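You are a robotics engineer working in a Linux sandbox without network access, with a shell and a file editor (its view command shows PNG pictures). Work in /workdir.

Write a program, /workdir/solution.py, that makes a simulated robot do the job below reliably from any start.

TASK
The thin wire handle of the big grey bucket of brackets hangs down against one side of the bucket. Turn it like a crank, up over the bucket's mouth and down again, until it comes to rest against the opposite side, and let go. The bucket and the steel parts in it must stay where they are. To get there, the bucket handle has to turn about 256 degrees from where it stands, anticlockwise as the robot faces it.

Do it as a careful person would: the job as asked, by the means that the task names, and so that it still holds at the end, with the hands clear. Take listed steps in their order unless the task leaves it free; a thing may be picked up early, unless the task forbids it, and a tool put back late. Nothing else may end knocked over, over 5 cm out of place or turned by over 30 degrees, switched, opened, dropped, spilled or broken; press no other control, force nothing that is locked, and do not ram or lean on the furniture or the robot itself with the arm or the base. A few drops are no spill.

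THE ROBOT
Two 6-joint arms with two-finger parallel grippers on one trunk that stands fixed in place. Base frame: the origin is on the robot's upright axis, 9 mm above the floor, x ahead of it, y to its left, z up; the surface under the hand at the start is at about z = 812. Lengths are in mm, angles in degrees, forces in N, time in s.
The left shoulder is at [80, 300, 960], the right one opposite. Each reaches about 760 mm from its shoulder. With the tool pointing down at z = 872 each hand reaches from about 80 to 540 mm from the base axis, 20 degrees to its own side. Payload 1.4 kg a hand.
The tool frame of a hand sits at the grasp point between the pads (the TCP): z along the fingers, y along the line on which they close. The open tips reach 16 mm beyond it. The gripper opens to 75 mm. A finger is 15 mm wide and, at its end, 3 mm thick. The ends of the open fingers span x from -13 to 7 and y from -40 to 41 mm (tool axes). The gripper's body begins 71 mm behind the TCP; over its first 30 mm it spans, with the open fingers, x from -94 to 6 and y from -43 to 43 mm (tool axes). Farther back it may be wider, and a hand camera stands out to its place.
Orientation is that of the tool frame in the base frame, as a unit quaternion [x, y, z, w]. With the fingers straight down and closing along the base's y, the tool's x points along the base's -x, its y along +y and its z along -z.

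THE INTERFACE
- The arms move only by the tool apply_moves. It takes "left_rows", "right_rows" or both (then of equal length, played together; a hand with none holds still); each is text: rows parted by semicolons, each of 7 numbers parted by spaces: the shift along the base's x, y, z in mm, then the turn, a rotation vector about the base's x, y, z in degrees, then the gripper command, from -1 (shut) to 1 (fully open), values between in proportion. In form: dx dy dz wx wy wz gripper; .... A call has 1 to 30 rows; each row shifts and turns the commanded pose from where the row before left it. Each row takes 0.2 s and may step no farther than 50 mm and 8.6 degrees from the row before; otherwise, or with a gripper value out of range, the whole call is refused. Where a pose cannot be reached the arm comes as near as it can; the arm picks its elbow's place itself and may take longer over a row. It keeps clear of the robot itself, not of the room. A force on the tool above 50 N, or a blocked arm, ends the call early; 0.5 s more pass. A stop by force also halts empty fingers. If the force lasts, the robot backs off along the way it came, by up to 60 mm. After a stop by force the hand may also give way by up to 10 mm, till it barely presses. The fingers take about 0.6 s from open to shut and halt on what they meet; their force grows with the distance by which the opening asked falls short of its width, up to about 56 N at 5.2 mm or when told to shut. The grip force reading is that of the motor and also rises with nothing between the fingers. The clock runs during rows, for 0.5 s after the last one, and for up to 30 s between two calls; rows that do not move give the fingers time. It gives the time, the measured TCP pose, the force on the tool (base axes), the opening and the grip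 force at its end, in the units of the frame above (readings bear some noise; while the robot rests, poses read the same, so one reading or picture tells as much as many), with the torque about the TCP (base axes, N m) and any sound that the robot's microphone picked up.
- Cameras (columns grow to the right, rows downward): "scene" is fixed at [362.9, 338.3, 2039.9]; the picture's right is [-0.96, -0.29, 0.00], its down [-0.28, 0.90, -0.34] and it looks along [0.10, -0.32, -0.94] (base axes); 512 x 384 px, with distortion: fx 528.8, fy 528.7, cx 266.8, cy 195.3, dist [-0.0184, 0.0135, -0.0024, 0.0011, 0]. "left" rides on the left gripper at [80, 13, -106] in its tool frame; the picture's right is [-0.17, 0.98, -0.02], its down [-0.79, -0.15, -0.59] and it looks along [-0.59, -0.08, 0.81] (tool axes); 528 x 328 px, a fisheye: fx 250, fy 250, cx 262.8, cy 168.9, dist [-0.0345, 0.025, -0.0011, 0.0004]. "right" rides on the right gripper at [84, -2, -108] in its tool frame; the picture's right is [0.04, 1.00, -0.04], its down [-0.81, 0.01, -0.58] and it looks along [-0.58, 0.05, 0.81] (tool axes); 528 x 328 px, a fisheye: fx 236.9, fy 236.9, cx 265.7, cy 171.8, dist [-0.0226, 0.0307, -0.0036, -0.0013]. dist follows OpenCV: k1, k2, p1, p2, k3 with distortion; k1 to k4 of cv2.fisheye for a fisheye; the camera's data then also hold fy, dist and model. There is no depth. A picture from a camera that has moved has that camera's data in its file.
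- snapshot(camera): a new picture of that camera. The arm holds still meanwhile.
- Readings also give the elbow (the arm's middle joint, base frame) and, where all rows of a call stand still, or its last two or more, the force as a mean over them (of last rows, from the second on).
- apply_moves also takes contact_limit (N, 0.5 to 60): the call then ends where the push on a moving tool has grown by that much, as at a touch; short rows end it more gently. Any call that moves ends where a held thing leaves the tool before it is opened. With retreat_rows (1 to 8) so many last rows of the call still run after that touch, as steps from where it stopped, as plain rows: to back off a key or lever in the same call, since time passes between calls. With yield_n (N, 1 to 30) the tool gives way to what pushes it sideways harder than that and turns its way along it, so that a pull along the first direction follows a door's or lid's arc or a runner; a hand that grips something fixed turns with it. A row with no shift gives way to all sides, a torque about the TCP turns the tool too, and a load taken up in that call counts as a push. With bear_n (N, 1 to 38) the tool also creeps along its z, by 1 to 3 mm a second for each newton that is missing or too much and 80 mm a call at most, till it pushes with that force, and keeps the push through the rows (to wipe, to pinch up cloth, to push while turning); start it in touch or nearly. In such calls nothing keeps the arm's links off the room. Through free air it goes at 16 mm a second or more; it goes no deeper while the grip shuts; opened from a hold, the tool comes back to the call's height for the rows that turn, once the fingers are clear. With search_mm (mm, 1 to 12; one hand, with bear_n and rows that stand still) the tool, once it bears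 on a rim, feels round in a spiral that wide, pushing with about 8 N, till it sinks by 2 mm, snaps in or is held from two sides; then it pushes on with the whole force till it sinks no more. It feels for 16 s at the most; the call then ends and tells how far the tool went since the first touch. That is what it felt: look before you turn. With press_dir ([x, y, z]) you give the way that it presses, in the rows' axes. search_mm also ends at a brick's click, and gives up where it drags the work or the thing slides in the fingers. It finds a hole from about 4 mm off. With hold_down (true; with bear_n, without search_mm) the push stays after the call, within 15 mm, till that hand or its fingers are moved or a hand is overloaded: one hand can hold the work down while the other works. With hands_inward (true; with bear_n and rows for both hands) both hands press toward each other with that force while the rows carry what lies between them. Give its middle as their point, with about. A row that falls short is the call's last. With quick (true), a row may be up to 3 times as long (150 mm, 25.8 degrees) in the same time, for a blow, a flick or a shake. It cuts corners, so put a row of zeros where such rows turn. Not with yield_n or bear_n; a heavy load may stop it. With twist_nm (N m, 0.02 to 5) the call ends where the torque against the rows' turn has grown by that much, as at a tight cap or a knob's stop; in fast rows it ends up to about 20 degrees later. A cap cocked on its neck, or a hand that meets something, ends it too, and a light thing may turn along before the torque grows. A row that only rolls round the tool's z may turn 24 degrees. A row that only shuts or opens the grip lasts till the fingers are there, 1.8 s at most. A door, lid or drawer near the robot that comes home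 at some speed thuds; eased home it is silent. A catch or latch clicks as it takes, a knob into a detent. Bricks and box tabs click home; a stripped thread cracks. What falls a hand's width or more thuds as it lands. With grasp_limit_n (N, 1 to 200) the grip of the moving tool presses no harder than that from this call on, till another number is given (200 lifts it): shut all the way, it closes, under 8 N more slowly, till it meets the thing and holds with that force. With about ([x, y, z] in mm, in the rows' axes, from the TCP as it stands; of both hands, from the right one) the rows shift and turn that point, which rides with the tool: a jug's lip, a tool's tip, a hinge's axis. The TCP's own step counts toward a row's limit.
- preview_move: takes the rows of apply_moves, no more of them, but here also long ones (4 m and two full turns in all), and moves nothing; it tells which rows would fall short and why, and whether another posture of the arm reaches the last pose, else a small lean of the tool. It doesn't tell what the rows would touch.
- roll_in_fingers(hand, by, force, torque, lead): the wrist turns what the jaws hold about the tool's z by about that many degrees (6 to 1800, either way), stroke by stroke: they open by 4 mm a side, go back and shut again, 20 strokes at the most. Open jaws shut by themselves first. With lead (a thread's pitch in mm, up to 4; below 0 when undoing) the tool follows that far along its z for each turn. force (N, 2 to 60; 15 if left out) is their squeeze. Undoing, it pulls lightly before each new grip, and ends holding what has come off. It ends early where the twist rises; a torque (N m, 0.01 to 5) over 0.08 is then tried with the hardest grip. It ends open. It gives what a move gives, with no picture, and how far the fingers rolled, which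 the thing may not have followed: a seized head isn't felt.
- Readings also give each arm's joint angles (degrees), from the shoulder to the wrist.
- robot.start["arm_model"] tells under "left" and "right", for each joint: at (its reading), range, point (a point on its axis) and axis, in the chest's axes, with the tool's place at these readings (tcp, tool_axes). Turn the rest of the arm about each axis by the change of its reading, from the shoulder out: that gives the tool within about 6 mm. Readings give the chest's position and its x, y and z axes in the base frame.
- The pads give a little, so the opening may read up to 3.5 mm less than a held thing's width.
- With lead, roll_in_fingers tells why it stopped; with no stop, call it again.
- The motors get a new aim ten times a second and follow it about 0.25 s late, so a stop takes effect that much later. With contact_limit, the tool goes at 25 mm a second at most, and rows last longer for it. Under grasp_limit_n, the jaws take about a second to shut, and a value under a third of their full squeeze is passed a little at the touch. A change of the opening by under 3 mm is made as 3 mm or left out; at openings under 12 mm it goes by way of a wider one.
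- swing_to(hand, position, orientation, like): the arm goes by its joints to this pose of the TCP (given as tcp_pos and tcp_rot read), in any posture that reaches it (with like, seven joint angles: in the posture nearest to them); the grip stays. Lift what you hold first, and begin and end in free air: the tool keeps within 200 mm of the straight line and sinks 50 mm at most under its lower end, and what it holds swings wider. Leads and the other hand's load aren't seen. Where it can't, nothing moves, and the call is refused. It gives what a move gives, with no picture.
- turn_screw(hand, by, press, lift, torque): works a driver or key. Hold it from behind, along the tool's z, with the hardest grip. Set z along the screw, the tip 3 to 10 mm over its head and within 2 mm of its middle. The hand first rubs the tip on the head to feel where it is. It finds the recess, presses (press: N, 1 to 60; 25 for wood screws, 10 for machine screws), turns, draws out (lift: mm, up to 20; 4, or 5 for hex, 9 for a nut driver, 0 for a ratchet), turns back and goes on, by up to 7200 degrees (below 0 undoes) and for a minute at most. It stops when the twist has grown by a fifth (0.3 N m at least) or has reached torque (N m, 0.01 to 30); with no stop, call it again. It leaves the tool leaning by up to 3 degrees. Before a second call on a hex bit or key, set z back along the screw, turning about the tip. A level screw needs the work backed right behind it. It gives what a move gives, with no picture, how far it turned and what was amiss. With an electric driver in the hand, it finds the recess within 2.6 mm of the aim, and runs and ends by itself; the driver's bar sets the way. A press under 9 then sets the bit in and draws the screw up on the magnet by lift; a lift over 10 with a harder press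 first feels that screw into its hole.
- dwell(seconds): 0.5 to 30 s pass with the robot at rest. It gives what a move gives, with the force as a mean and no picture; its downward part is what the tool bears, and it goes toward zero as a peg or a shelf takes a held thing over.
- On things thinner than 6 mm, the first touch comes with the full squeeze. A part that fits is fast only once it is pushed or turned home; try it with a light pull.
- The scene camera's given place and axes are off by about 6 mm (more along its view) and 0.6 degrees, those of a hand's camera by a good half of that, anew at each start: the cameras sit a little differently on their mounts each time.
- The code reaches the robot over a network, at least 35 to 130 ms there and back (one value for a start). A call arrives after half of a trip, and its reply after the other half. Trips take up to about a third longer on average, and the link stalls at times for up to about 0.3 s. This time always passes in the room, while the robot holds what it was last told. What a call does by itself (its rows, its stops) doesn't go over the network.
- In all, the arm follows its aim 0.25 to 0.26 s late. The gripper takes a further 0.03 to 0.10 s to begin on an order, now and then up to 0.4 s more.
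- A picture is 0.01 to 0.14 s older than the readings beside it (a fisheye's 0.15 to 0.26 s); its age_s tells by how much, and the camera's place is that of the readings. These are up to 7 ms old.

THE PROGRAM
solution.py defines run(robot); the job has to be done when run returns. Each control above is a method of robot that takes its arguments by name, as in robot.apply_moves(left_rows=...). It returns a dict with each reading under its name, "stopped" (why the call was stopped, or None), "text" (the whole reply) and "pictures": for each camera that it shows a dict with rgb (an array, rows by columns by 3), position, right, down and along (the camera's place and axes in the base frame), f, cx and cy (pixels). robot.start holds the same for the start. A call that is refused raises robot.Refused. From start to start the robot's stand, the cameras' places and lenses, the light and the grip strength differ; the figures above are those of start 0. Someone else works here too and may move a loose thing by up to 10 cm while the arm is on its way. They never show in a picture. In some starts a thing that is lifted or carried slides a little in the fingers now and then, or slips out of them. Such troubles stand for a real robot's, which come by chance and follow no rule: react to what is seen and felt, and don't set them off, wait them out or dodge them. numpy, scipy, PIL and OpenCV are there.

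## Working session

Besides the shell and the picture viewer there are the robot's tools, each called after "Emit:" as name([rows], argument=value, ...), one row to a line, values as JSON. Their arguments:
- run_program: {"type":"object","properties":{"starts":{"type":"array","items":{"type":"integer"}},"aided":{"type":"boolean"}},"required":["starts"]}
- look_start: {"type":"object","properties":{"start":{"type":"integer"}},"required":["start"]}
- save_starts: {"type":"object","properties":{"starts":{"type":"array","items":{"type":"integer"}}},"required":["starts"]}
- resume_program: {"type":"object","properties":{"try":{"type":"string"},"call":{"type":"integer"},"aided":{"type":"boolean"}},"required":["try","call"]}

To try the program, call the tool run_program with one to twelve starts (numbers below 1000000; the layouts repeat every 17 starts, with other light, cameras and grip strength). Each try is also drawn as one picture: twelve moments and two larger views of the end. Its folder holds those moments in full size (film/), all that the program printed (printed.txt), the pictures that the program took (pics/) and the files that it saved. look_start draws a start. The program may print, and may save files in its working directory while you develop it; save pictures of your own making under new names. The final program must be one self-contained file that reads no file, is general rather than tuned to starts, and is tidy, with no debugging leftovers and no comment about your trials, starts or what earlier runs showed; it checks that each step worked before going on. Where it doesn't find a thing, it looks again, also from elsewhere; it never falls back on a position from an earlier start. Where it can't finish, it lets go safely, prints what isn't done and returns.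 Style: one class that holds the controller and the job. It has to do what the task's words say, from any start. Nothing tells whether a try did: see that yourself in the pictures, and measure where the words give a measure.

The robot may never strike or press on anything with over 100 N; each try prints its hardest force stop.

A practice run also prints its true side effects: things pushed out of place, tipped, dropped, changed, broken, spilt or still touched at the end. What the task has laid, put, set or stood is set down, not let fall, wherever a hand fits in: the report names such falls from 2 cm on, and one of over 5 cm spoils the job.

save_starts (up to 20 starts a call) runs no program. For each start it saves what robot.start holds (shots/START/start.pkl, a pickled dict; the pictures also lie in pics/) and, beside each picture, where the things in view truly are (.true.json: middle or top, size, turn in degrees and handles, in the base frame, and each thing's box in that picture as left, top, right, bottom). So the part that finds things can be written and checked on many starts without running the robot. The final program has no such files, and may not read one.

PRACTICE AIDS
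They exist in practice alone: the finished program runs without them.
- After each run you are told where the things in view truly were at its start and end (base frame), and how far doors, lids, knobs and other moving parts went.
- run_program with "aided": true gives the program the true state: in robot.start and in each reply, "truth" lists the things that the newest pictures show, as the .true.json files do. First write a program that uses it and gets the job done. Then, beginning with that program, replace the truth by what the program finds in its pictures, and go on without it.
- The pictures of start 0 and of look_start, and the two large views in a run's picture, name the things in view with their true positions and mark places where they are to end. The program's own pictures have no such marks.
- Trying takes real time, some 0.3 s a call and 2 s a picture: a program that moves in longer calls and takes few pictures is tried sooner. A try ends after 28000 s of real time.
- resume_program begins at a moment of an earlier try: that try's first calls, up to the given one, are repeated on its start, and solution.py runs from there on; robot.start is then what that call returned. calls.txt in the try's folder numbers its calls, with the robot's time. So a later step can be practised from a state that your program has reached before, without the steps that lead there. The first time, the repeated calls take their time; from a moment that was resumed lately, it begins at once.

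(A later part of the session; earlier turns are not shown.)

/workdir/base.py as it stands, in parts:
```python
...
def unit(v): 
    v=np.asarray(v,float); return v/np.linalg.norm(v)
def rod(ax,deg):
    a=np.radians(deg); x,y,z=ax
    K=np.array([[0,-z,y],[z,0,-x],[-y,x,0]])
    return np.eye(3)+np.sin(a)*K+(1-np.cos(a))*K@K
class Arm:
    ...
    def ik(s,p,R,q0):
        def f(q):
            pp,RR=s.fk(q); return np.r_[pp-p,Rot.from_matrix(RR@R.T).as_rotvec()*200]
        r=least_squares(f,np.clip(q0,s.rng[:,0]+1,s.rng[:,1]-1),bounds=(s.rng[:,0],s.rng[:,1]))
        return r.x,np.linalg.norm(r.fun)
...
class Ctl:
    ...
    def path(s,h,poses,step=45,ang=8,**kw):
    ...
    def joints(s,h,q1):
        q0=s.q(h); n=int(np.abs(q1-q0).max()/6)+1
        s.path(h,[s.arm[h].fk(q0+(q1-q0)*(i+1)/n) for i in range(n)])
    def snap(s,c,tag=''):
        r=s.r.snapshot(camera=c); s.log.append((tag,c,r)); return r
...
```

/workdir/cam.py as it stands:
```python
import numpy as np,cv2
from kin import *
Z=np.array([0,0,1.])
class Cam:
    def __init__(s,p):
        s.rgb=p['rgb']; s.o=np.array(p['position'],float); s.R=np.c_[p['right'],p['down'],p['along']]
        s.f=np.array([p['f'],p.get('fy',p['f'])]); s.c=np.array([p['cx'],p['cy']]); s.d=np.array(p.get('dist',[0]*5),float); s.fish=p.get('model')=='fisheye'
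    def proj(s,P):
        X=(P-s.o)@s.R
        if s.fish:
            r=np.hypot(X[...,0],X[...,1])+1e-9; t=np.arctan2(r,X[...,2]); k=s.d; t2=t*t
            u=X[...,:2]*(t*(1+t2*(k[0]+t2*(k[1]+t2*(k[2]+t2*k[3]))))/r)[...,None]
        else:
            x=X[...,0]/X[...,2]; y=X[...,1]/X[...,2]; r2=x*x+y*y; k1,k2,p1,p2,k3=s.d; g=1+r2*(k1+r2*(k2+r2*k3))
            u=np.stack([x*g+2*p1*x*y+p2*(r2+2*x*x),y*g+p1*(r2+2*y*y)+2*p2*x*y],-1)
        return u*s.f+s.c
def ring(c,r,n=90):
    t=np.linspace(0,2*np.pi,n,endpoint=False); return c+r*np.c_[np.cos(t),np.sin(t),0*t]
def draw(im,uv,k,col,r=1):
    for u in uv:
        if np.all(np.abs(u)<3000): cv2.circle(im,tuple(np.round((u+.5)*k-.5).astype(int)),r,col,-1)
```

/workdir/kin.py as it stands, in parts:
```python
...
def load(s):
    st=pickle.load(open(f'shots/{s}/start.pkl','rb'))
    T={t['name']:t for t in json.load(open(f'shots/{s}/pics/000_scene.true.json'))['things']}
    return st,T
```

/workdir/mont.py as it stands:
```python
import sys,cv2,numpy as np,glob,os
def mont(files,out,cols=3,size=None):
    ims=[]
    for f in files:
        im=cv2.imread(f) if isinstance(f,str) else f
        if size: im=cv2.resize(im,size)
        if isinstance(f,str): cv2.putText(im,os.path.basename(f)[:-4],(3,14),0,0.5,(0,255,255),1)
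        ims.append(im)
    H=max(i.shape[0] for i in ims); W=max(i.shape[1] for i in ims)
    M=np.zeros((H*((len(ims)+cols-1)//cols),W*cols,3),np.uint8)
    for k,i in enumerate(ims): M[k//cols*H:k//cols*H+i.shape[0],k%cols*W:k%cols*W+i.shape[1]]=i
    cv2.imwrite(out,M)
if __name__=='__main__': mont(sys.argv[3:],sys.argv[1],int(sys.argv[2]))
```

View /workdir/m.png

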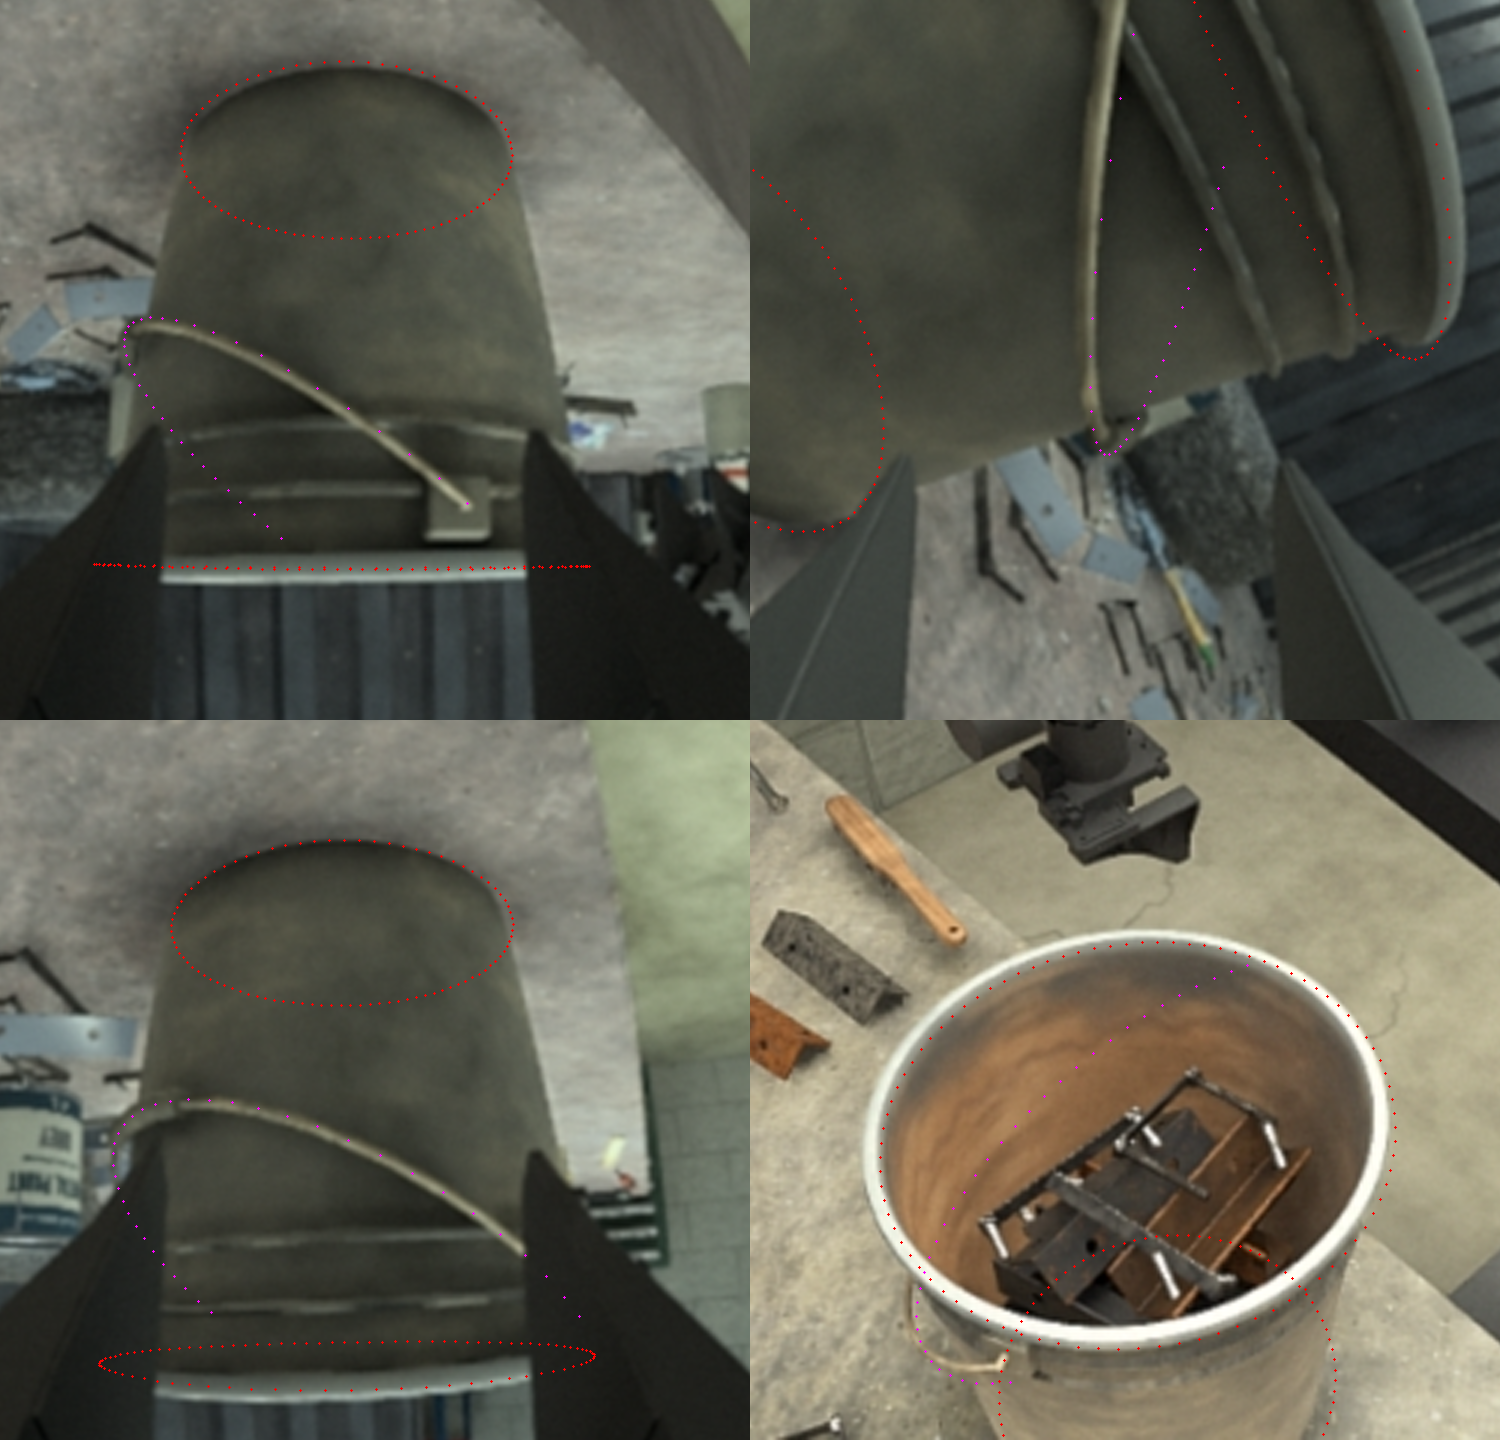

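```bash
cd /workdir; cat base.py > solution.py; cat >> solution.py <<'E'
def run(robot):
    c=Ctl(robot)
    T={t['name']:t for t in robot.start['truth']}; h=T['bucket handle']; D=T['bucket']['size'][0]
    C=np.array(h['pivot']); a=unit(h['axis']); sd=np.cross(Z,a); R=.5724*D; Aa=.53*D
    def tru(cam,tag=''):
        r=c.snap(cam,tag); T={t['name']:t for t in r['truth']}
        print('    truth',T.get('bucket handle',{}).get('now'),T.get('bucket',{}).get('centre'),T.get('bucket',{}).get('yaw'),'gf',r['right_grip_force'],'tq',r['right_ft_torque'])
    p,Rm=c.cmd['right']; c.path('right',[(p+[-60,-20,140],Rm)])
    p,Rm=c.cmd['left']; c.path('left',[(p+[-100,220,120],Rm)])
    def go(h,p,R):
        q,e=c.arm[h].ik(p,R,c.q(h)); print('ik',q,e); c.joints(h,q); tru(h)
    def grasp(th,back=6,phi=48):
        t=np.radians(th); ph=np.radians(phi); r=np.cos(t)*sd+np.sin(t)*Z
        P=C+Aa*np.cos(ph)*a+R*np.sin(ph)*r
        tan=unit(-Aa*np.sin(ph)*a+R*np.cos(ph)*r); z=-unit(a+(0.75 if th<90 else 0.6)*np.cos(t)*sd+0.3*max(0,np.sin(t))*Z); y=unit(np.cross(tan,z))
        return P-z*back,np.c_[np.cross(y,z),y,z]@rod(Z,(th-90)*0.02*SG)
    SG=1
    go('right',*grasp(-38,110))
    c.grip['right']=0.0
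    c.path('right',[grasp(-38,50)],step=15); tru('right')
    c.path('right',[grasp(-38,25)],step=8); tru('right')
    c.path('right',[grasp(-38,6)],step=5); tru('right')
    c.grip['right']=-1
    c.path('right',[grasp(-38,6)]*3); tru('right')
    for th0 in range(-38,218,32):
        c.path('right',[grasp(t) for t in np.arange(th0+4,th0+33,4)]); tru('right',th0+32); 
        if th0 in(58,122,186): tru('scene')
    c.path('right',[grasp(t) for t in np.arange(214,180,-4)]); tru('right')
    c.grip['right']=0
    c.path('right',[grasp(182,6)]*3); tru('right')
    c.path('right',[grasp(182,80)],step=10); tru('right'); print(c.last['text']); tru('scene')
    pickle.dump(c.log,open('log.pkl','wb'))
E
```

```text
(no output)
```

Emit:
run_program(starts=[0,1], aided=true)

```text
start 0: the program crashed; ended at 9 s after 4 calls; force stops 0; side effects: none; picture: runs/003_start0/film.png
truly, at the start (base frame, mm): bucket handle middle [627.0, -43.0, 994.0], turned to -38.0 degrees (shut -38.0, open 218.0); bare bracket middle [548.0, 133.0, 829.0], turned -165.0 degrees; scaly bracket middle [537.0, -486.0, 827.0], turned -76.0 degrees; rusty bracket middle [553.0, 114.0, 911.0], turned 18.0 degrees; wide bolt strap middle [521.0, 112.0, 1012.0], turned 15.0 degrees; rusty bracket middle [524.0, 102.0, 998.0], turned 15.0 degrees; wire brush middle [437.0, -528.0, 832.0], turned -81.0 degrees; bare bracket middle [508.0, 50.0, 870.0], turned -72.0 degrees; bare bracket middle [554.0, 71.0, 870.0], turned -75.0 degrees; rusty bracket middle [525.0, 59.0, 952.0], turned 107.0 degrees; bucket middle [567.0, 74.0, 971.0], turned 47.0 degrees; bare bracket middle [575.0, 68.0, 911.0], turned 15.0 degrees; bare bracket middle [573.0, 74.0, 952.0], turned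 106.0 degrees; rusty bracket middle [603.0, 85.0, 870.0], turned -74.0 degrees; wide bolt strap middle [569.0, 81.0, 1001.0], turned 107.0 degrees; bare bracket middle [621.0, 92.0, 952.0], turned 108.0 degrees
truly, at the end (base frame, mm): bucket handle middle [627.0, -43.0, 994.0], turned to -38.0 degrees (shut -38.0, open 218.0); wide bolt strap middle [581.0, 9.0, 994.0], turned -8.0 degrees; narrow bolt strap middle [498.0, 54.0, 1027.0], turned 16.0 degrees; narrow bolt strap middle [573.0, 4.0, 985.0], turned 175.0 degrees; bare bracket middle [562.0, 38.0, 998.0], turned 12.0 degrees; rusty bracket middle [525.0, 59.0, 952.0], turned 107.0 degrees; bare bracket middle [508.0, 50.0, 870.0], turned -72.0 degrees; bucket middle [567.0, 74.0, 971.0], turned 47.0 degrees; bare bracket middle [573.0, 74.0, 952.0], turned 106.0 degrees; rusty bracket middle [524.0, 102.0, 998.0], turned 15.0 degrees; wide bolt strap middle [569.0, 81.0, 1001.0], turned 107.0 degrees; bare bracket middle [575.0, 68.0, 911.0], turned 15.0 degrees; wide bolt strap middle [521.0, 112.0, 1012.0], turned 15.0 degrees; bare bracket middle [554.0, 71.0, 870.0], turned -75.0 degrees; bare bracket middle [621.0, 92.0, 952.0], turned 108.0 degrees; rusty bracket middle [553.0, 114.0, 911.0], turned 18.0 degrees
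truly, parts that move: bucket handle turns from -38 (shut) to 218 (open) degrees: -38 at the start, -38 to -38 on the way, -38 at the end
right t 1.4 err [-1.2  1.5 -3.9] [-0.   0.8 -0.2] F [-0.4, 0.4, -2.7] q [-3.  12.  82.2 86.5 90.3 -3.5] w 75.0 []
left t 3.2 err [-1.3 -1.5  1.6] [0.5 0.  0.1] F [-5.2, -4.8, -4.2] q [-38.1  19.   76.   84.6  89.9 -37.9] w 75.0 []
ik [ -6.8  24.8 136.2 -71.1  25.3 114.6] 5.871537867069778e-13
right t 9.3 err [1.2 1.6 3.5] [-0.2 -0.8 -0.1] F [2.7, -1.2, 0.4] q [ -6.5  24.4 135.8 -70.8  25.6 114.3] w 75.0 []
Traceback (most recent call last):
  File "solution.py", line 74, in run
    go('right',*grasp(-38,110))
    ~~^^^^^^^^^^^^^^^^^^^^^^^^^
  File "solution.py", line 67, in go
    q,e=c.arm[h].ik(p,R,c.q(h)); print('ik',q,e); c.joints(h,q); tru(h)
                                                                 ~~~^^^
  File "solution.py", line 63, in tru
    print('    truth',T.get('bucket handle',{}).get('now'),T.get('bucket',{}).get('centre'),T.get('bucket',{}).get('yaw'),'gf',r['right_grip_force'],'tq',r['right_ft_torque'])
                                                                                                                               ~^^^^^^^^^^^^^^^^^^^^
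KeyError: 'right_grip_force'

start 1: the program crashed; ended at 10 s after 4 calls; force stops 0; side effects: none; picture: runs/003_start1/film.png
truly, at the start (base frame, mm): bucket handle middle [617.0, -137.0, 898.0], turned to -38.0 degrees (shut -38.0, open 218.0); wide bolt strap middle [577.0, -90.0, 899.0], turned -10.0 degrees; narrow bolt strap middle [504.0, -48.0, 928.0], turned 15.0 degrees; narrow bolt strap middle [570.0, -94.0, 890.0], turned 173.0 degrees; bare bracket middle [561.0, -64.0, 901.0], turned 10.0 degrees; rusty bracket middle [528.0, -44.0, 861.0], turned 105.0 degrees; bare bracket middle [513.0, -52.0, 788.0], turned -74.0 degrees; scaly bracket middle [538.0, -543.0, 750.0], turned -82.0 degrees; wire brush middle [448.0, -561.0, 754.0], turned -93.0 degrees; bucket middle [566.0, -32.0, 878.0], turned 46.0 degrees; rusty bracket middle [573.0, -67.0, 752.0], turned -165.0 degrees; bare bracket middle [572.0, -32.0, 861.0], turned 105.0 degrees; bare bracket middle [573.0, -38.0, 825.0], turned 13.0 degrees; rusty bracket middle [529.0, -6.0, 901.0], turned 13.0 degrees; wide bolt strap middle [527.0, 3.0, 914.0], turned 13.0 degrees; bare bracket middle [555.0, -34.0, 788.0], turned -77.0 degrees
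truly, at the end (base frame, mm): bucket handle middle [617.0, -137.0, 898.0], turned to -38.0 degrees (shut -38.0, open 218.0); wide bolt strap middle [577.0, -90.0, 899.0], turned -10.0 degrees; narrow bolt strap middle [504.0, -48.0, 928.0], turned 15.0 degrees; narrow bolt strap middle [570.0, -94.0, 890.0], turned 173.0 degrees; bare bracket middle [561.0, -64.0, 901.0], turned 10.0 degrees; rusty bracket middle [528.0, -44.0, 861.0], turned 105.0 degrees; bare bracket middle [513.0, -52.0, 788.0], turned -74.0 degrees; bucket middle [566.0, -32.0, 878.0], turned 46.0 degrees; bare bracket middle [572.0, -32.0, 861.0], turned 105.0 degrees; rusty bracket middle [529.0, -6.0, 901.0], turned 13.0 degrees; wide bolt strap middle [568.0, -26.0, 904.0], turned 105.0 degrees; bare bracket middle [573.0, -38.0, 825.0], turned 13.0 degrees; wide bolt strap middle [527.0, 3.0, 914.0], turned 13.0 degrees; bare bracket middle [555.0, -34.0, 788.0], turned -77.0 degrees; rusty bracket middle [573.0, -67.0, 752.0], turned -165.0 degrees; bare bracket middle [614.0, -17.0, 861.0], turned 106.0 degrees
truly, parts that move: bucket handle turns from -38 (shut) to 218 (open) degrees: -38 at the start, -38 to -38 on the way, -38 at the end
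right t 1.4 err [ 2.4  1.4 -6.5] [ 0.   0.8 -0.1] F [0.1, 0.4, -2.3] q [-3.6 12.8 81.9 86.  89.6 -3.5] w 75.0 []
left t 3.4 err [-2.6  0.6 -0.2] [ 0.6 -0.   0.2] F [-3.8, -3.0, -3.1] q [-38.5  18.6  77.1  83.6  90.6 -38.2] w 75.0 []
ik [-20.5  48.  131.2 -88.   13.4 113.5] 0.9485646353199744
right t 10.0 err [ 3.7 -0.9  3.9] [-0.1 -0.5 -0.1] F [1.7, 0.9, 2.3] q [-20.4  47.7 130.4 -88.   13.7 114. ] w 75.0 []
Traceback (most recent call last):
  File "solution.py", line 74, in run
    go('right',*grasp(-38,110))
    ~~^^^^^^^^^^^^^^^^^^^^^^^^^
  File "solution.py", line 67, in go
    q,e=c.arm[h].ik(p,R,c.q(h)); print('ik',q,e); c.joints(h,q); tru(h)
                                                                 ~~~^^^
  File "solution.py", line 63, in tru
    print('    truth',T.get('bucket handle',{}).get('now'),T.get('bucket',{}).get('centre'),T.get('bucket',{}).get('yaw'),'gf',r['right_grip_force'],'tq',r['right_ft_torque'])
                                                                                                                               ~^^^^^^^^^^^^^^^^^^^^
KeyError: 'right_grip_force'
```

```bash
cd /workdir; sed -i "s/r\['right_grip_force'\]/c.last['right_grip_force']/; s/r\['right_ft_torque'\]/c.last['right_ft_torque']/; s/0.75 if th<90/0.6 if th<90/; s/grasp(-38,110)/grasp(-38,90)/" solution.py
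```

```text
(no output)
```

Emit:
run_program(starts=[0,1], aided=true)

```text
start 0: the program ran to its end; ended at 41 s after 38 calls; force stops 0; side effects: none; picture: runs/004_start0/film.png
truly, at the start (base frame, mm): bucket handle middle [627.0, -43.0, 994.0], turned to -38.0 degrees (shut -38.0, open 218.0); bare bracket middle [548.0, 133.0, 829.0], turned -165.0 degrees; scaly bracket middle [537.0, -486.0, 827.0], turned -76.0 degrees; rusty bracket middle [553.0, 114.0, 911.0], turned 18.0 degrees; wide bolt strap middle [521.0, 112.0, 1012.0], turned 15.0 degrees; rusty bracket middle [524.0, 102.0, 998.0], turned 15.0 degrees; wire brush middle [437.0, -528.0, 832.0], turned -81.0 degrees; bare bracket middle [508.0, 50.0, 870.0], turned -72.0 degrees; bare bracket middle [554.0, 71.0, 870.0], turned -75.0 degrees; rusty bracket middle [525.0, 59.0, 952.0], turned 107.0 degrees; bucket middle [567.0, 74.0, 971.0], turned 47.0 degrees; bare bracket middle [575.0, 68.0, 911.0], turned 15.0 degrees; bare bracket middle [573.0, 74.0, 952.0], turned 106.0 degrees; rusty bracket middle [603.0, 85.0, 870.0], turned -74.0 degrees; wide bolt strap middle [569.0, 81.0, 1001.0], turned 107.0 degrees; bare bracket middle [621.0, 92.0, 952.0], turned 108.0 degrees
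truly, at the end (base frame, mm): bucket handle middle [507.0, 191.0, 994.0], turned to 218.0 degrees (shut -38.0, open 218.0); wide bolt strap middle [521.0, 112.0, 1012.0], turned 15.0 degrees; narrow bolt strap middle [498.0, 53.0, 1028.0], turned 16.0 degrees; rusty bracket middle [524.0, 101.0, 998.0], turned 15.0 degrees; rusty bracket middle [525.0, 59.0, 952.0], turned 107.0 degrees; wide bolt strap middle [569.0, 81.0, 1001.0], turned 106.0 degrees; bare bracket middle [562.0, 38.0, 998.0], turned 12.0 degrees; bucket middle [567.0, 74.0, 971.0], turned 47.0 degrees; rusty bracket middle [553.0, 115.0, 911.0], turned 18.0 degrees; bare bracket middle [573.0, 74.0, 952.0], turned 106.0 degrees; bare bracket middle [508.0, 50.0, 870.0], turned -72.0 degrees; narrow bolt strap middle [573.0, 4.0, 985.0], turned 174.0 degrees; wide bolt strap middle [581.0, 9.0, 994.0], turned -8.0 degrees; bare bracket middle [575.0, 68.0, 911.0], turned 15.0 degrees; bare bracket middle [555.0, 71.0, 870.0], turned -75.0 degrees; bare bracket middle [621.0, 92.0, 952.0], turned 108.0 degrees
truly, parts that move: bucket handle turns from -38 (shut) to 218 (open) degrees: -38 at the start, -38 to 218 on the way, 218 at the end
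  4. ] w 4.1 []
    truth 89.3 [567.0, 74.0, 971.0] 47.0 gf 56.0 tq [0.16, -0.32, 0.11]
    truth 89.3 [567.0, 74.0, 971.0] 47.0 gf 56.0 tq [0.16, -0.32, 0.11]
right t 27.1 err [-0.4 -1.3  9.4] [ 0.4 -0.7  1. ] F [4.1, 5.5, 6.6] q [ 62.4  29.6  41.   39.5 139.8 -22.3] w 4.1 []
    truth 122.1 [567.0, 74.0, 971.0] 47.0 gf 56.2 tq [-0.21, 0.07, 0.3]
right t 29.5 err [-1.  -0.   7.1] [-0.9  0.6  1.7] F [-0.5, 0.6, 2.9] q [ 70.6  40.6  47.1  22.7 158.9 -49.6] w 4.1 []
    truth 155.0 [567.0, 74.0, 971.0] 47.0 gf 56.3 tq [-0.2, 0.09, 0.23]
    truth 155.0 [567.0, 74.0, 971.0] 47.0 gf 56.3 tq [-0.2, 0.09, 0.23]
right t 31.9 err [-1.7  1.6  8.5] [-1.2  0.   0.6] F [0.3, 2.1, 2.7] q [ 72.3  45.2  72.2 -27.2 165.3 -93.5] w 4.1 []
    truth 185.8 [567.0, 74.0, 971.0] 47.0 gf 56.3 tq [-0.22, 0.09, -0.08]
right t 34.2 err [-3.2  3.2  7. ] [-1.6 -0.4 -0.4] F [0.2, 4.0, 1.7] q [  69.8   46.5   93.8  -51.   158.2 -117.8] w 4.1 []
    truth 218.0 [567.0, 74.0, 971.0] 47.0 gf 56.5 tq [-0.31, 0.1, -0.21]
    truth 218.0 [567.0, 74.0, 971.0] 47.0 gf 56.5 tq [-0.31, 0.1, -0.21]
right t 36.9 err [ -1.3   0.2 -11.2] [-6.2  1.2 -0.2] F [1.0, 5.2, -1.2] q [ 72.3  46.   71.8 -24.5 166.1 -92.5] w 4.2 []
    truth 190.1 [567.0, 74.0, 971.0] 47.0 gf 56.1 tq [-0.45, 0.06, -0.23]
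right t 38.4 err [-1.1  0.6 -8. ] [-2.   0.4 -0.3] F [0.9, 2.0, -0.4] q [ 72.3  46.1  71.2 -26.  166.2 -90.3] w 37.2 []
    truth 194.5 [567.0, 74.0, 971.0] 47.0 gf 0.4 tq [-0.16, 0.03, 0.01]
right t 40.9 err [ 3.1  2.3 -7.5] [-0.6  0.2  0.1] F [-0.4, -2.1, -0.3] q [ 79.9  43.2  76.2 -28.8 173.4 -89.5] w 37.2 []
    truth 218.0 [567.0, 74.0, 971.0] 47.0 gf 0.0 tq [0.1, -0.01, 0.01]
t: 40.9
left_tcp_pos: [296.6, 520.5, 1007.6]
left_tcp_rot: [-0.003, 1.0, 0.002, 0.003]
left_wrist_force: [-2.0, -2.2, -1.2]
left_ft_torque: [0.04, 0.01, 0.05]
left_gripper_width: 75.0
left_grip_force: 0.1
left_joint angles: [-38.2, 19.0, 0.0, 76.0, 84.6, 89.9, -37.9]
left_elbow: [142.9, 364.9, 1210.1]
right_tcp_pos: [314.2, 155.5, 1083.4]
right_tcp_rot: [0.486, -0.515, 0.515, -0.483]
right_wrist_force: [-0.4, -2.1, -0.3]
right_ft_torque: [0.1, -0.01, 0.01]
right_gripper_width: 37.2
right_grip_force: 0.0
right_joint angles: [79.9, 43.2, 0.0, 76.2, -28.8, 173.4, -89.5]
right_elbow: [95.1, -101.9, 1152.1]
right joints allow a turn about the tool's z of: [210.0, -30.0]
chest position: [-0.1, 0.1, 960.0]
chest axes: [[1.0, 0.0, 0.0], [0.0, 1.0, 0.0], [0.0, 0.0, 1.0]]
    truth 218.0 [567.0, 74.0, 971.0] 47.0 gf 0.0 tq [0.1, -0.01, 0.01]

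start 1: the program ran to its end; ended at 43 s after 38 calls; force stops 0; side effects: none; picture: runs/004_start1/film.png
truly, at the start (base frame, mm): bucket handle middle [617.0, -137.0, 898.0], turned to -38.0 degrees (shut -38.0, open 218.0); wide bolt strap middle [577.0, -90.0, 899.0], turned -10.0 degrees; narrow bolt strap middle [504.0, -48.0, 928.0], turned 15.0 degrees; narrow bolt strap middle [570.0, -94.0, 890.0], turned 173.0 degrees; bare bracket middle [561.0, -64.0, 901.0], turned 10.0 degrees; rusty bracket middle [528.0, -44.0, 861.0], turned 105.0 degrees; bare bracket middle [513.0, -52.0, 788.0], turned -74.0 degrees; scaly bracket middle [538.0, -543.0, 750.0], turned -82.0 degrees; wire brush middle [448.0, -561.0, 754.0], turned -93.0 degrees; bucket middle [566.0, -32.0, 878.0], turned 46.0 degrees; rusty bracket middle [573.0, -67.0, 752.0], turned -165.0 degrees; bare bracket middle [572.0, -32.0, 861.0], turned 105.0 degrees; bare bracket middle [573.0, -38.0, 825.0], turned 13.0 degrees; rusty bracket middle [529.0, -6.0, 901.0], turned 13.0 degrees; wide bolt strap middle [527.0, 3.0, 914.0], turned 13.0 degrees; bare bracket middle [555.0, -34.0, 788.0], turned -77.0 degrees
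truly, at the end (base frame, mm): bucket handle middle [516.0, 73.0, 898.0], turned to 218.0 degrees (shut -38.0, open 218.0); wide bolt strap middle [527.0, 3.0, 914.0], turned 13.0 degrees; narrow bolt strap middle [505.0, -48.0, 928.0], turned 14.0 degrees; rusty bracket middle [529.0, -6.0, 901.0], turned 13.0 degrees; rusty bracket middle [529.0, -44.0, 861.0], turned 105.0 degrees; wide bolt strap middle [568.0, -26.0, 904.0], turned 105.0 degrees; bare bracket middle [561.0, -64.0, 901.0], turned 10.0 degrees; bucket middle [567.0, -32.0, 878.0], turned 46.0 degrees; rusty bracket middle [555.0, 4.0, 825.0], turned 16.0 degrees; bare bracket middle [572.0, -32.0, 861.0], turned 105.0 degrees; bare bracket middle [513.0, -52.0, 788.0], turned -74.0 degrees; narrow bolt strap middle [570.0, -94.0, 890.0], turned 173.0 degrees; wide bolt strap middle [577.0, -90.0, 898.0], turned -10.0 degrees; bare bracket middle [573.0, -37.0, 825.0], turned 13.0 degrees; bare bracket middle [555.0, -34.0, 788.0], turned -77.0 degrees; bare bracket middle [615.0, -17.0, 861.0], turned 106.0 degrees
truly, parts that move: bucket handle turns from -38 (shut) to 218 (open) degrees: -38 at the start, -38 to 218 on the way, 218 at the end
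truth 89.3 [566.0, -32.0, 878.0] 46.0 gf 57.7 tq [0.16, -0.21, 0.01]
    truth 89.3 [566.0, -32.0, 878.0] 46.0 gf 57.7 tq [0.16, -0.21, 0.01]
right t 28.6 err [-0.1 -0.4  6.4] [ 0.4 -0.6  0.8] F [-0.3, -1.6, 0.6] q [ 52.9   3.5 105.3  -0.8 132.7 -25.4] w 3.5 []
    truth 122.1 [566.0, -32.0, 878.0] 46.0 gf 58.3 tq [0.07, -0.04, 0.06]
right t 30.9 err [-1.7  1.3  5.1] [-0.4  0.6  0.7] F [-1.2, 0.5, 2.0] q [ 63.4  21.3 104.9 -19.6 154.7 -53.1] w 3.5 []
    truth 154.5 [566.0, -32.0, 878.0] 46.0 gf 57.9 tq [-0.09, 0.09, 0.2]
    truth 154.5 [566.0, -32.0, 878.0] 46.0 gf 57.9 tq [-0.09, 0.09, 0.2]
right t 33.6 err [-3.3  3.   4.5] [-0.9  0.1  0.4] F [-2.2, 0.8, 3.2] q [ 65.7  40.4 109.9 -60.2 160.6 -93.2] w 3.5 []
    truth 185.9 [566.0, -32.0, 878.0] 46.0 gf 57.8 tq [-0.18, 0.14, -0.03]
right t 36.0 err [-4.   3.3  3.9] [-1.4  0.  -0. ] F [-2.4, 0.9, 2.4] q [  62.3   51.6  118.4  -79.8  152.2 -116.7] w 3.5 []
    truth 218.0 [566.0, -32.0, 878.0] 46.0 gf 58.5 tq [-0.16, 0.09, -0.13]
    truth 218.0 [566.0, -32.0, 878.0] 46.0 gf 58.5 tq [-0.16, 0.09, -0.13]
right t 38.7 err [-2.1  1.4 -9.4] [-4.8  1.4  0.5] F [-0.9, 1.3, -1.8] q [ 65.5  40.5 110.  -57.9 160.5 -92.1] w 3.7 []
    truth 188.6 [567.0, -32.0, 878.0] 46.0 gf 58.4 tq [-0.29, 0.08, -0.01]
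right t 40.5 err [-1.2  0.9 -9.2] [-2.6  0.9  0.1] F [-2.0, -0.9, -1.2] q [ 65.4  40.5 109.7 -58.3 160.6 -90.5] w 37.5 []
    truth 195.2 [567.0, -32.0, 878.0] 46.0 gf 0.3 tq [-0.18, 0.09, 0.0]
right t 42.9 err [ 2.5  3.3 -3.8] [-0.5  0.2  0.3] F [2.1, 5.8, -4.4] q [ 74.6  37.7 114.2 -61.5 169.8 -89.7] w 37.5 []
    truth 218.0 [567.0, -32.0, 878.0] 46.0 gf 0.1 tq [0.01, -0.01, -0.01]
t: 42.9
left_tcp_pos: [294.8, 523.2, 1004.9]
left_tcp_rot: [-0.003, 1.0, 0.008, 0.002]
left_wrist_force: [-2.7, -3.3, -0.8]
left_ft_torque: [0.07, -0.04, 0.01]
left_gripper_width: 75.0
left_grip_force: 0.0
left_joint angles: [-38.5, 18.6, 0.0, 77.1, 83.6, 90.6, -38.1]
left_elbow: [142.0, 364.9, 1210.0]
right_tcp_pos: [334.4, 49.7, 980.6]
right_tcp_rot: [0.478, -0.522, 0.522, -0.476]
right_wrist_force: [2.1, 5.8, -4.4]
right_ft_torque: [0.01, -0.01, -0.01]
right_gripper_width: 37.5
right_grip_force: 0.1
right_joint angles: [74.6, 37.7, 0.0, 114.2, -61.5, 169.8, -89.7]
right_elbow: [107.9, -125.2, 1169.1]
right joints allow a turn about the tool's z of: [210.0, -30.0]
chest position: [0.0, 0.0, 959.9]
chest axes: [[1.0, 0.0, 0.0], [0.0, 1.0, 0.0], [0.0, 0.0, 1.0]]
    truth 218.0 [567.0, -32.0, 878.0] 46.0 gf 0.1 tq [0.01, -0.01, -0.01]
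```

```bash
cd /workdir; head -24 runs/004_start1/printed.txt | cut -c1-150; python3 -c "
import glob
from mont import mont
f=sorted(glob.glob('runs/004_start1/pics/*.png'))[3:]
mont(f,'m.png',4,(396,260))"
```

```text
right t 1.4 err [ 2.4  1.4 -6.5] [ 0.   0.8 -0.1] F [0.1, 0.4, -2.3] q [-3.6 12.8 81.9 86.  89.6 -3.5] w 75.0 []
left t 3.4 err [-2.6  0.6 -0.2] [ 0.6 -0.   0.2] F [-3.8, -3.0, -3.1] q [-38.5  18.6  77.1  83.6  90.6 -38.2] w 75.0 []
ik [-16.7  45.5 135.8 -88.   22.3 112.4] 4.699617168135676
right t 10.0 err [ 4.  -0.6  3.2] [-0.3 -0.6 -0.2] F [2.0, 0.3, 2.8] q [-16.5  45.1 135.1 -87.4  22.6 112.2] w 75.0 []
    truth -38.0 [566.0, -32.0, 878.0] 46.0 gf 0.0 tq [-0.01, 0.11, -0.04]
right t 11.4 err [-0.1 -2.8  3.5] [-0.5  0.1  0.1] F [-3.3, 0.4, 3.2] q [-11.1  47.2 131.5 -87.7  27.9 114.5] w 38.0 []
    truth -38.0 [566.0, -32.0, 878.0] 46.0 gf 0.0 tq [0.0, -0.02, 0.07]
right t 13.0 err [-1.6 -1.5  2.3] [ 0.1 -0.4  0.2] F [-3.0, -1.1, 1.3] q [ -7.4  49.1 128.3 -87.9  31.5 115.7] w 38.0 []
    truth -38.0 [566.0, -32.0, 878.0] 46.0 gf 0.0 tq [-0.07, -0.1, 0.09]
right t 14.6 err [-0.5 -1.6  3.6] [ 0.1 -0.8  0.3] F [-3.4, -0.2, 3.4] q [ -4.9  49.9 125.4 -86.2  33.9 115.8] w 38.0 []
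    truth -38.0 [566.0, -32.0, 878.0] 46.0 gf 0.0 tq [-0.03, -0.06, 0.05]
right t 16.2 err [ 0.3 -1.1  3.6] [ 0.1 -0.7  0. ] F [-0.8, -0.5, 1.9] q [ -4.8  49.9 125.4 -86.2  34.3 115.8] w 3.7 []
    truth -36.2 [566.0, -32.0, 878.0] 46.0 gf 57.8 tq [-0.03, -0.1, 0.03]
right t 18.6 err [ -0.8  -0.3 -10.5] [ 0.8  3.  -0.7] F [-5.3, -0.3, -0.2] q [ -9.   37.8 119.2 -64.7  25.4  93.3] w 3.7 []
    truth -11.0 [566.0, -32.0, 878.0] 46.0 gf 58.5 tq [-0.04, 0.19, -0.22]
right t 21.1 err [ 2.  -4.1 -7.8] [ 0.9  2.1 -0.9] F [-0.3, -0.4, -3.9] q [ -7.1  17.8 114.  -27.6  30.5  57.6] w 3.7 []
    truth 21.1 [566.0, -32.0, 878.0] 46.0 gf 58.5 tq [0.1, 0.07, -0.14]
right t 23.4 err [ 2.7 -4.3  0.8] [ 0.6  0.2 -0.5] F [2.3, -2.2, 0.5] q [  4.3   0.3 110.   -3.4  52.7  28.3] w 3.5 []
    truth 55.3 [566.0, -32.0, 878.0] 46.0 gf 58.1 tq [0.09, 0.1, 0.07]
right t 26.0 err [ 1.  -1.3  6.2] [ 0.7 -1.1  0.2] F [-5.2, -3.3, -5.1] q [ 29.5  -7.2 108.3   4.4  93.7   1.2] w 3.5 []
    truth 89.3 [566.0, -32.0, 878.0] 46.0 gf 57.7 tq [0.16, -0.21, 0.01]
    truth 89.3 [566.0, -32.0, 878.0] 46.0 gf 57.7 tq [0.16, -0.21, 0.01]
right t 28.6 err [-0.1 -0.4  6.4] [ 0.4 -0.6  0.8] F [-0.3, -1.6, 0.6] q [ 52.9   3.5 105.3  -0.8 132.7 -25.4] w 3.5 []
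    truth 122.1 [566.0, -32.0, 878.0] 46.0 gf 58.3 tq [0.07, -0.04, 0.06]
```

View /workdir/m.png

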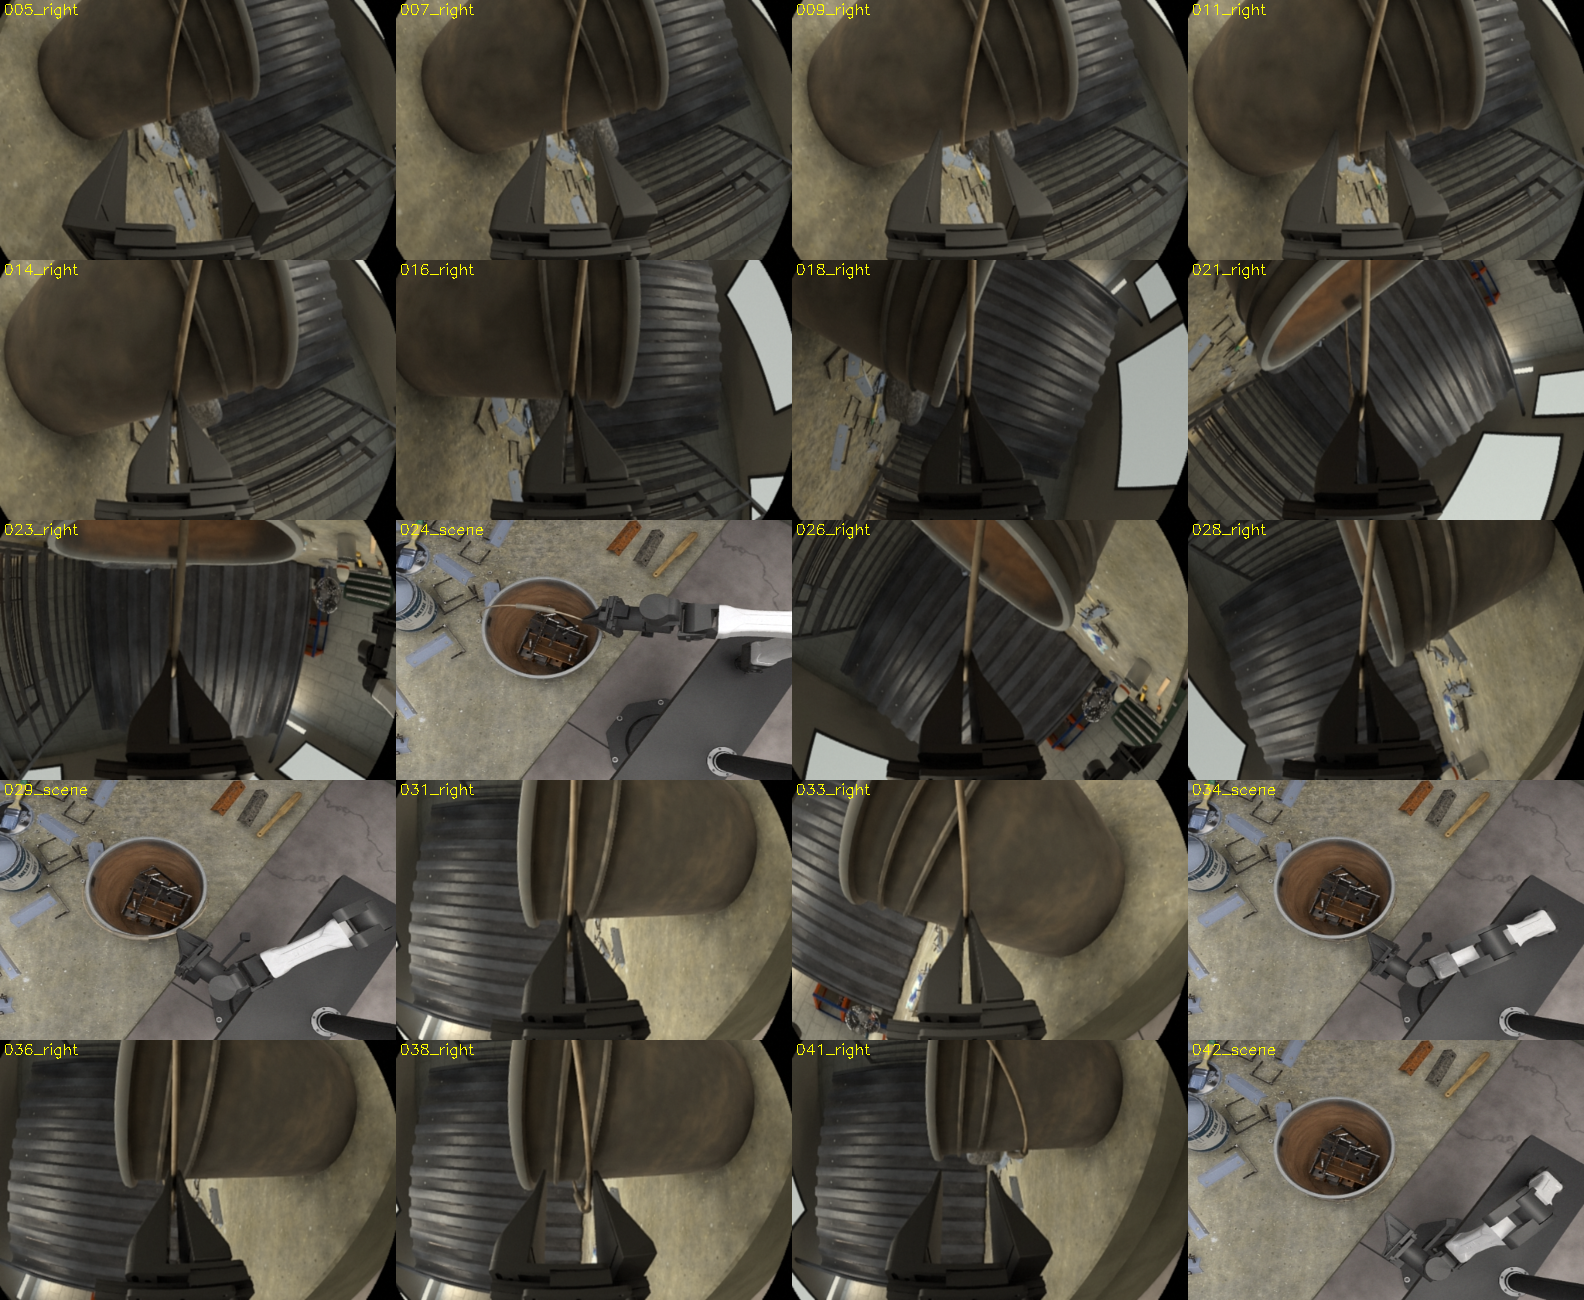

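```bash
cd /workdir; cat > t4.py <<'E'
from cam import *
from mont import mont
ims=[]
for s in range(17):
    st,T=load(s); c=Cam(st['pictures']['right']); p=np.array(st['right_tcp_pos']); R=Rot.from_quat(st['right_tcp_rot']).as_matrix()
    print(s,np.round((c.o-p)@R,1),np.round(c.R[:,2]@R,2),np.round(c.R[:,0]@R,2),c.f[0],c.c,c.rgb.shape,st['right_gripper_width'])
    k=2; im=cv2.resize(c.rgb[:,:,::-1],None,fx=k,fy=k,interpolation=cv2.INTER_CUBIC)
    P=np.array([[x,y,z] for x in (0,) for y in(-37.5,37.5) for z in (16,0,-16)])
    draw(im,c.proj(P@R.T+p),k,(0,0,255),2)
    ims.append(im[200:620,160:920])
mont(ims[:12],'m.png',3,(532,294))
E
python3 t4.py
```

```text
0 [  83.9   -1.9 -107.9] [-0.58  0.05  0.81] [ 0.04  1.   -0.04] 236.9 [265.7 171.8] (328, 528, 3) 75.0
1 [  84.9   -7.7 -108.6] [-0.55  0.11  0.83] [ 0.06  0.99 -0.09] 260.0 [249.1 166.1] (328, 528, 3) 75.0
2 [  86.1   -4.6 -104.9] [-0.6   0.12  0.79] [ 0.17  0.99 -0.02] 252.2 [265.3 165.3] (328, 528, 3) 75.0
3 [  84.8  -11.7 -105.1] [-0.62  0.05  0.78] [0.13 0.99 0.04] 243.0 [248.2 168.3] (328, 528, 3) 75.1
4 [  84.7  -11.9 -107.7] [-0.61  0.04  0.79] [ 0.03  1.   -0.03] 259.1 [272.2 165.6] (328, 528, 3) 74.9
5 [  87.9   -7.7 -108.5] [-0.65  0.1   0.76] [0.19 0.98 0.04] 247.9 [261.3 154.2] (328, 528, 3) 75.1
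6 [  77.7  -11.1 -105.1] [-0.64  0.05  0.77] [0.17 0.98 0.07] 239.1 [278.4 167.3] (328, 528, 3) 75.0
7 [  82.    -9.7 -109.3] [-0.58  0.04  0.81] [ 0.06  1.   -0.01] 235.3 [264.6 161.4] (328, 528, 3) 75.0
8 [  86.3   -7.7 -108.3] [-0.64  0.02  0.77] [0.09 1.   0.05] 263.3 [272.5 160.1] (328, 528, 3) 75.0
9 [  81.4  -10.3 -105.7] [-0.57  0.12  0.82] [ 0.19  0.98 -0.02] 231.4 [266.4 164.6] (328, 528, 3) 75.0
10 [  84.3  -10.7 -108.4] [-0.62  0.04  0.78] [ 0.03  1.   -0.02] 249.0 [258.3 169.7] (328, 528, 3) 75.0
11 [  83.6   -7.1 -105.8] [-0.58  0.13  0.8 ] [ 0.15  0.99 -0.05] 263.3 [265.5 154.7] (328, 528, 3) 75.0
12 [  83.    -4.1 -106. ] [-0.64  0.01  0.77] [0.13 0.99 0.09] 247.1 [279.8 162.6] (328, 528, 3) 74.9
13 [  83.2   -9.5 -110.5] [-0.62  0.1   0.78] [ 0.05  0.99 -0.08] 232.3 [269.2 159. ] (328, 528, 3) 75.1
14 [  80.2   -7.3 -109.3] [-0.67  0.1   0.74] [0.17 0.99 0.02] 252.4 [261.  162.5] (328, 528, 3) 75.0
15 [  79.6  -12.4 -109.7] [-0.55 -0.    0.83] [0.03 1.   0.02] 265.8 [262.9 165.3] (328, 528, 3) 75.1
16 [  81.1   -2.  -108.3] [-0.61  0.02  0.79] [0.14 0.99 0.08] 237.4 [263.1 168.5] (328, 528, 3) 75.0
```

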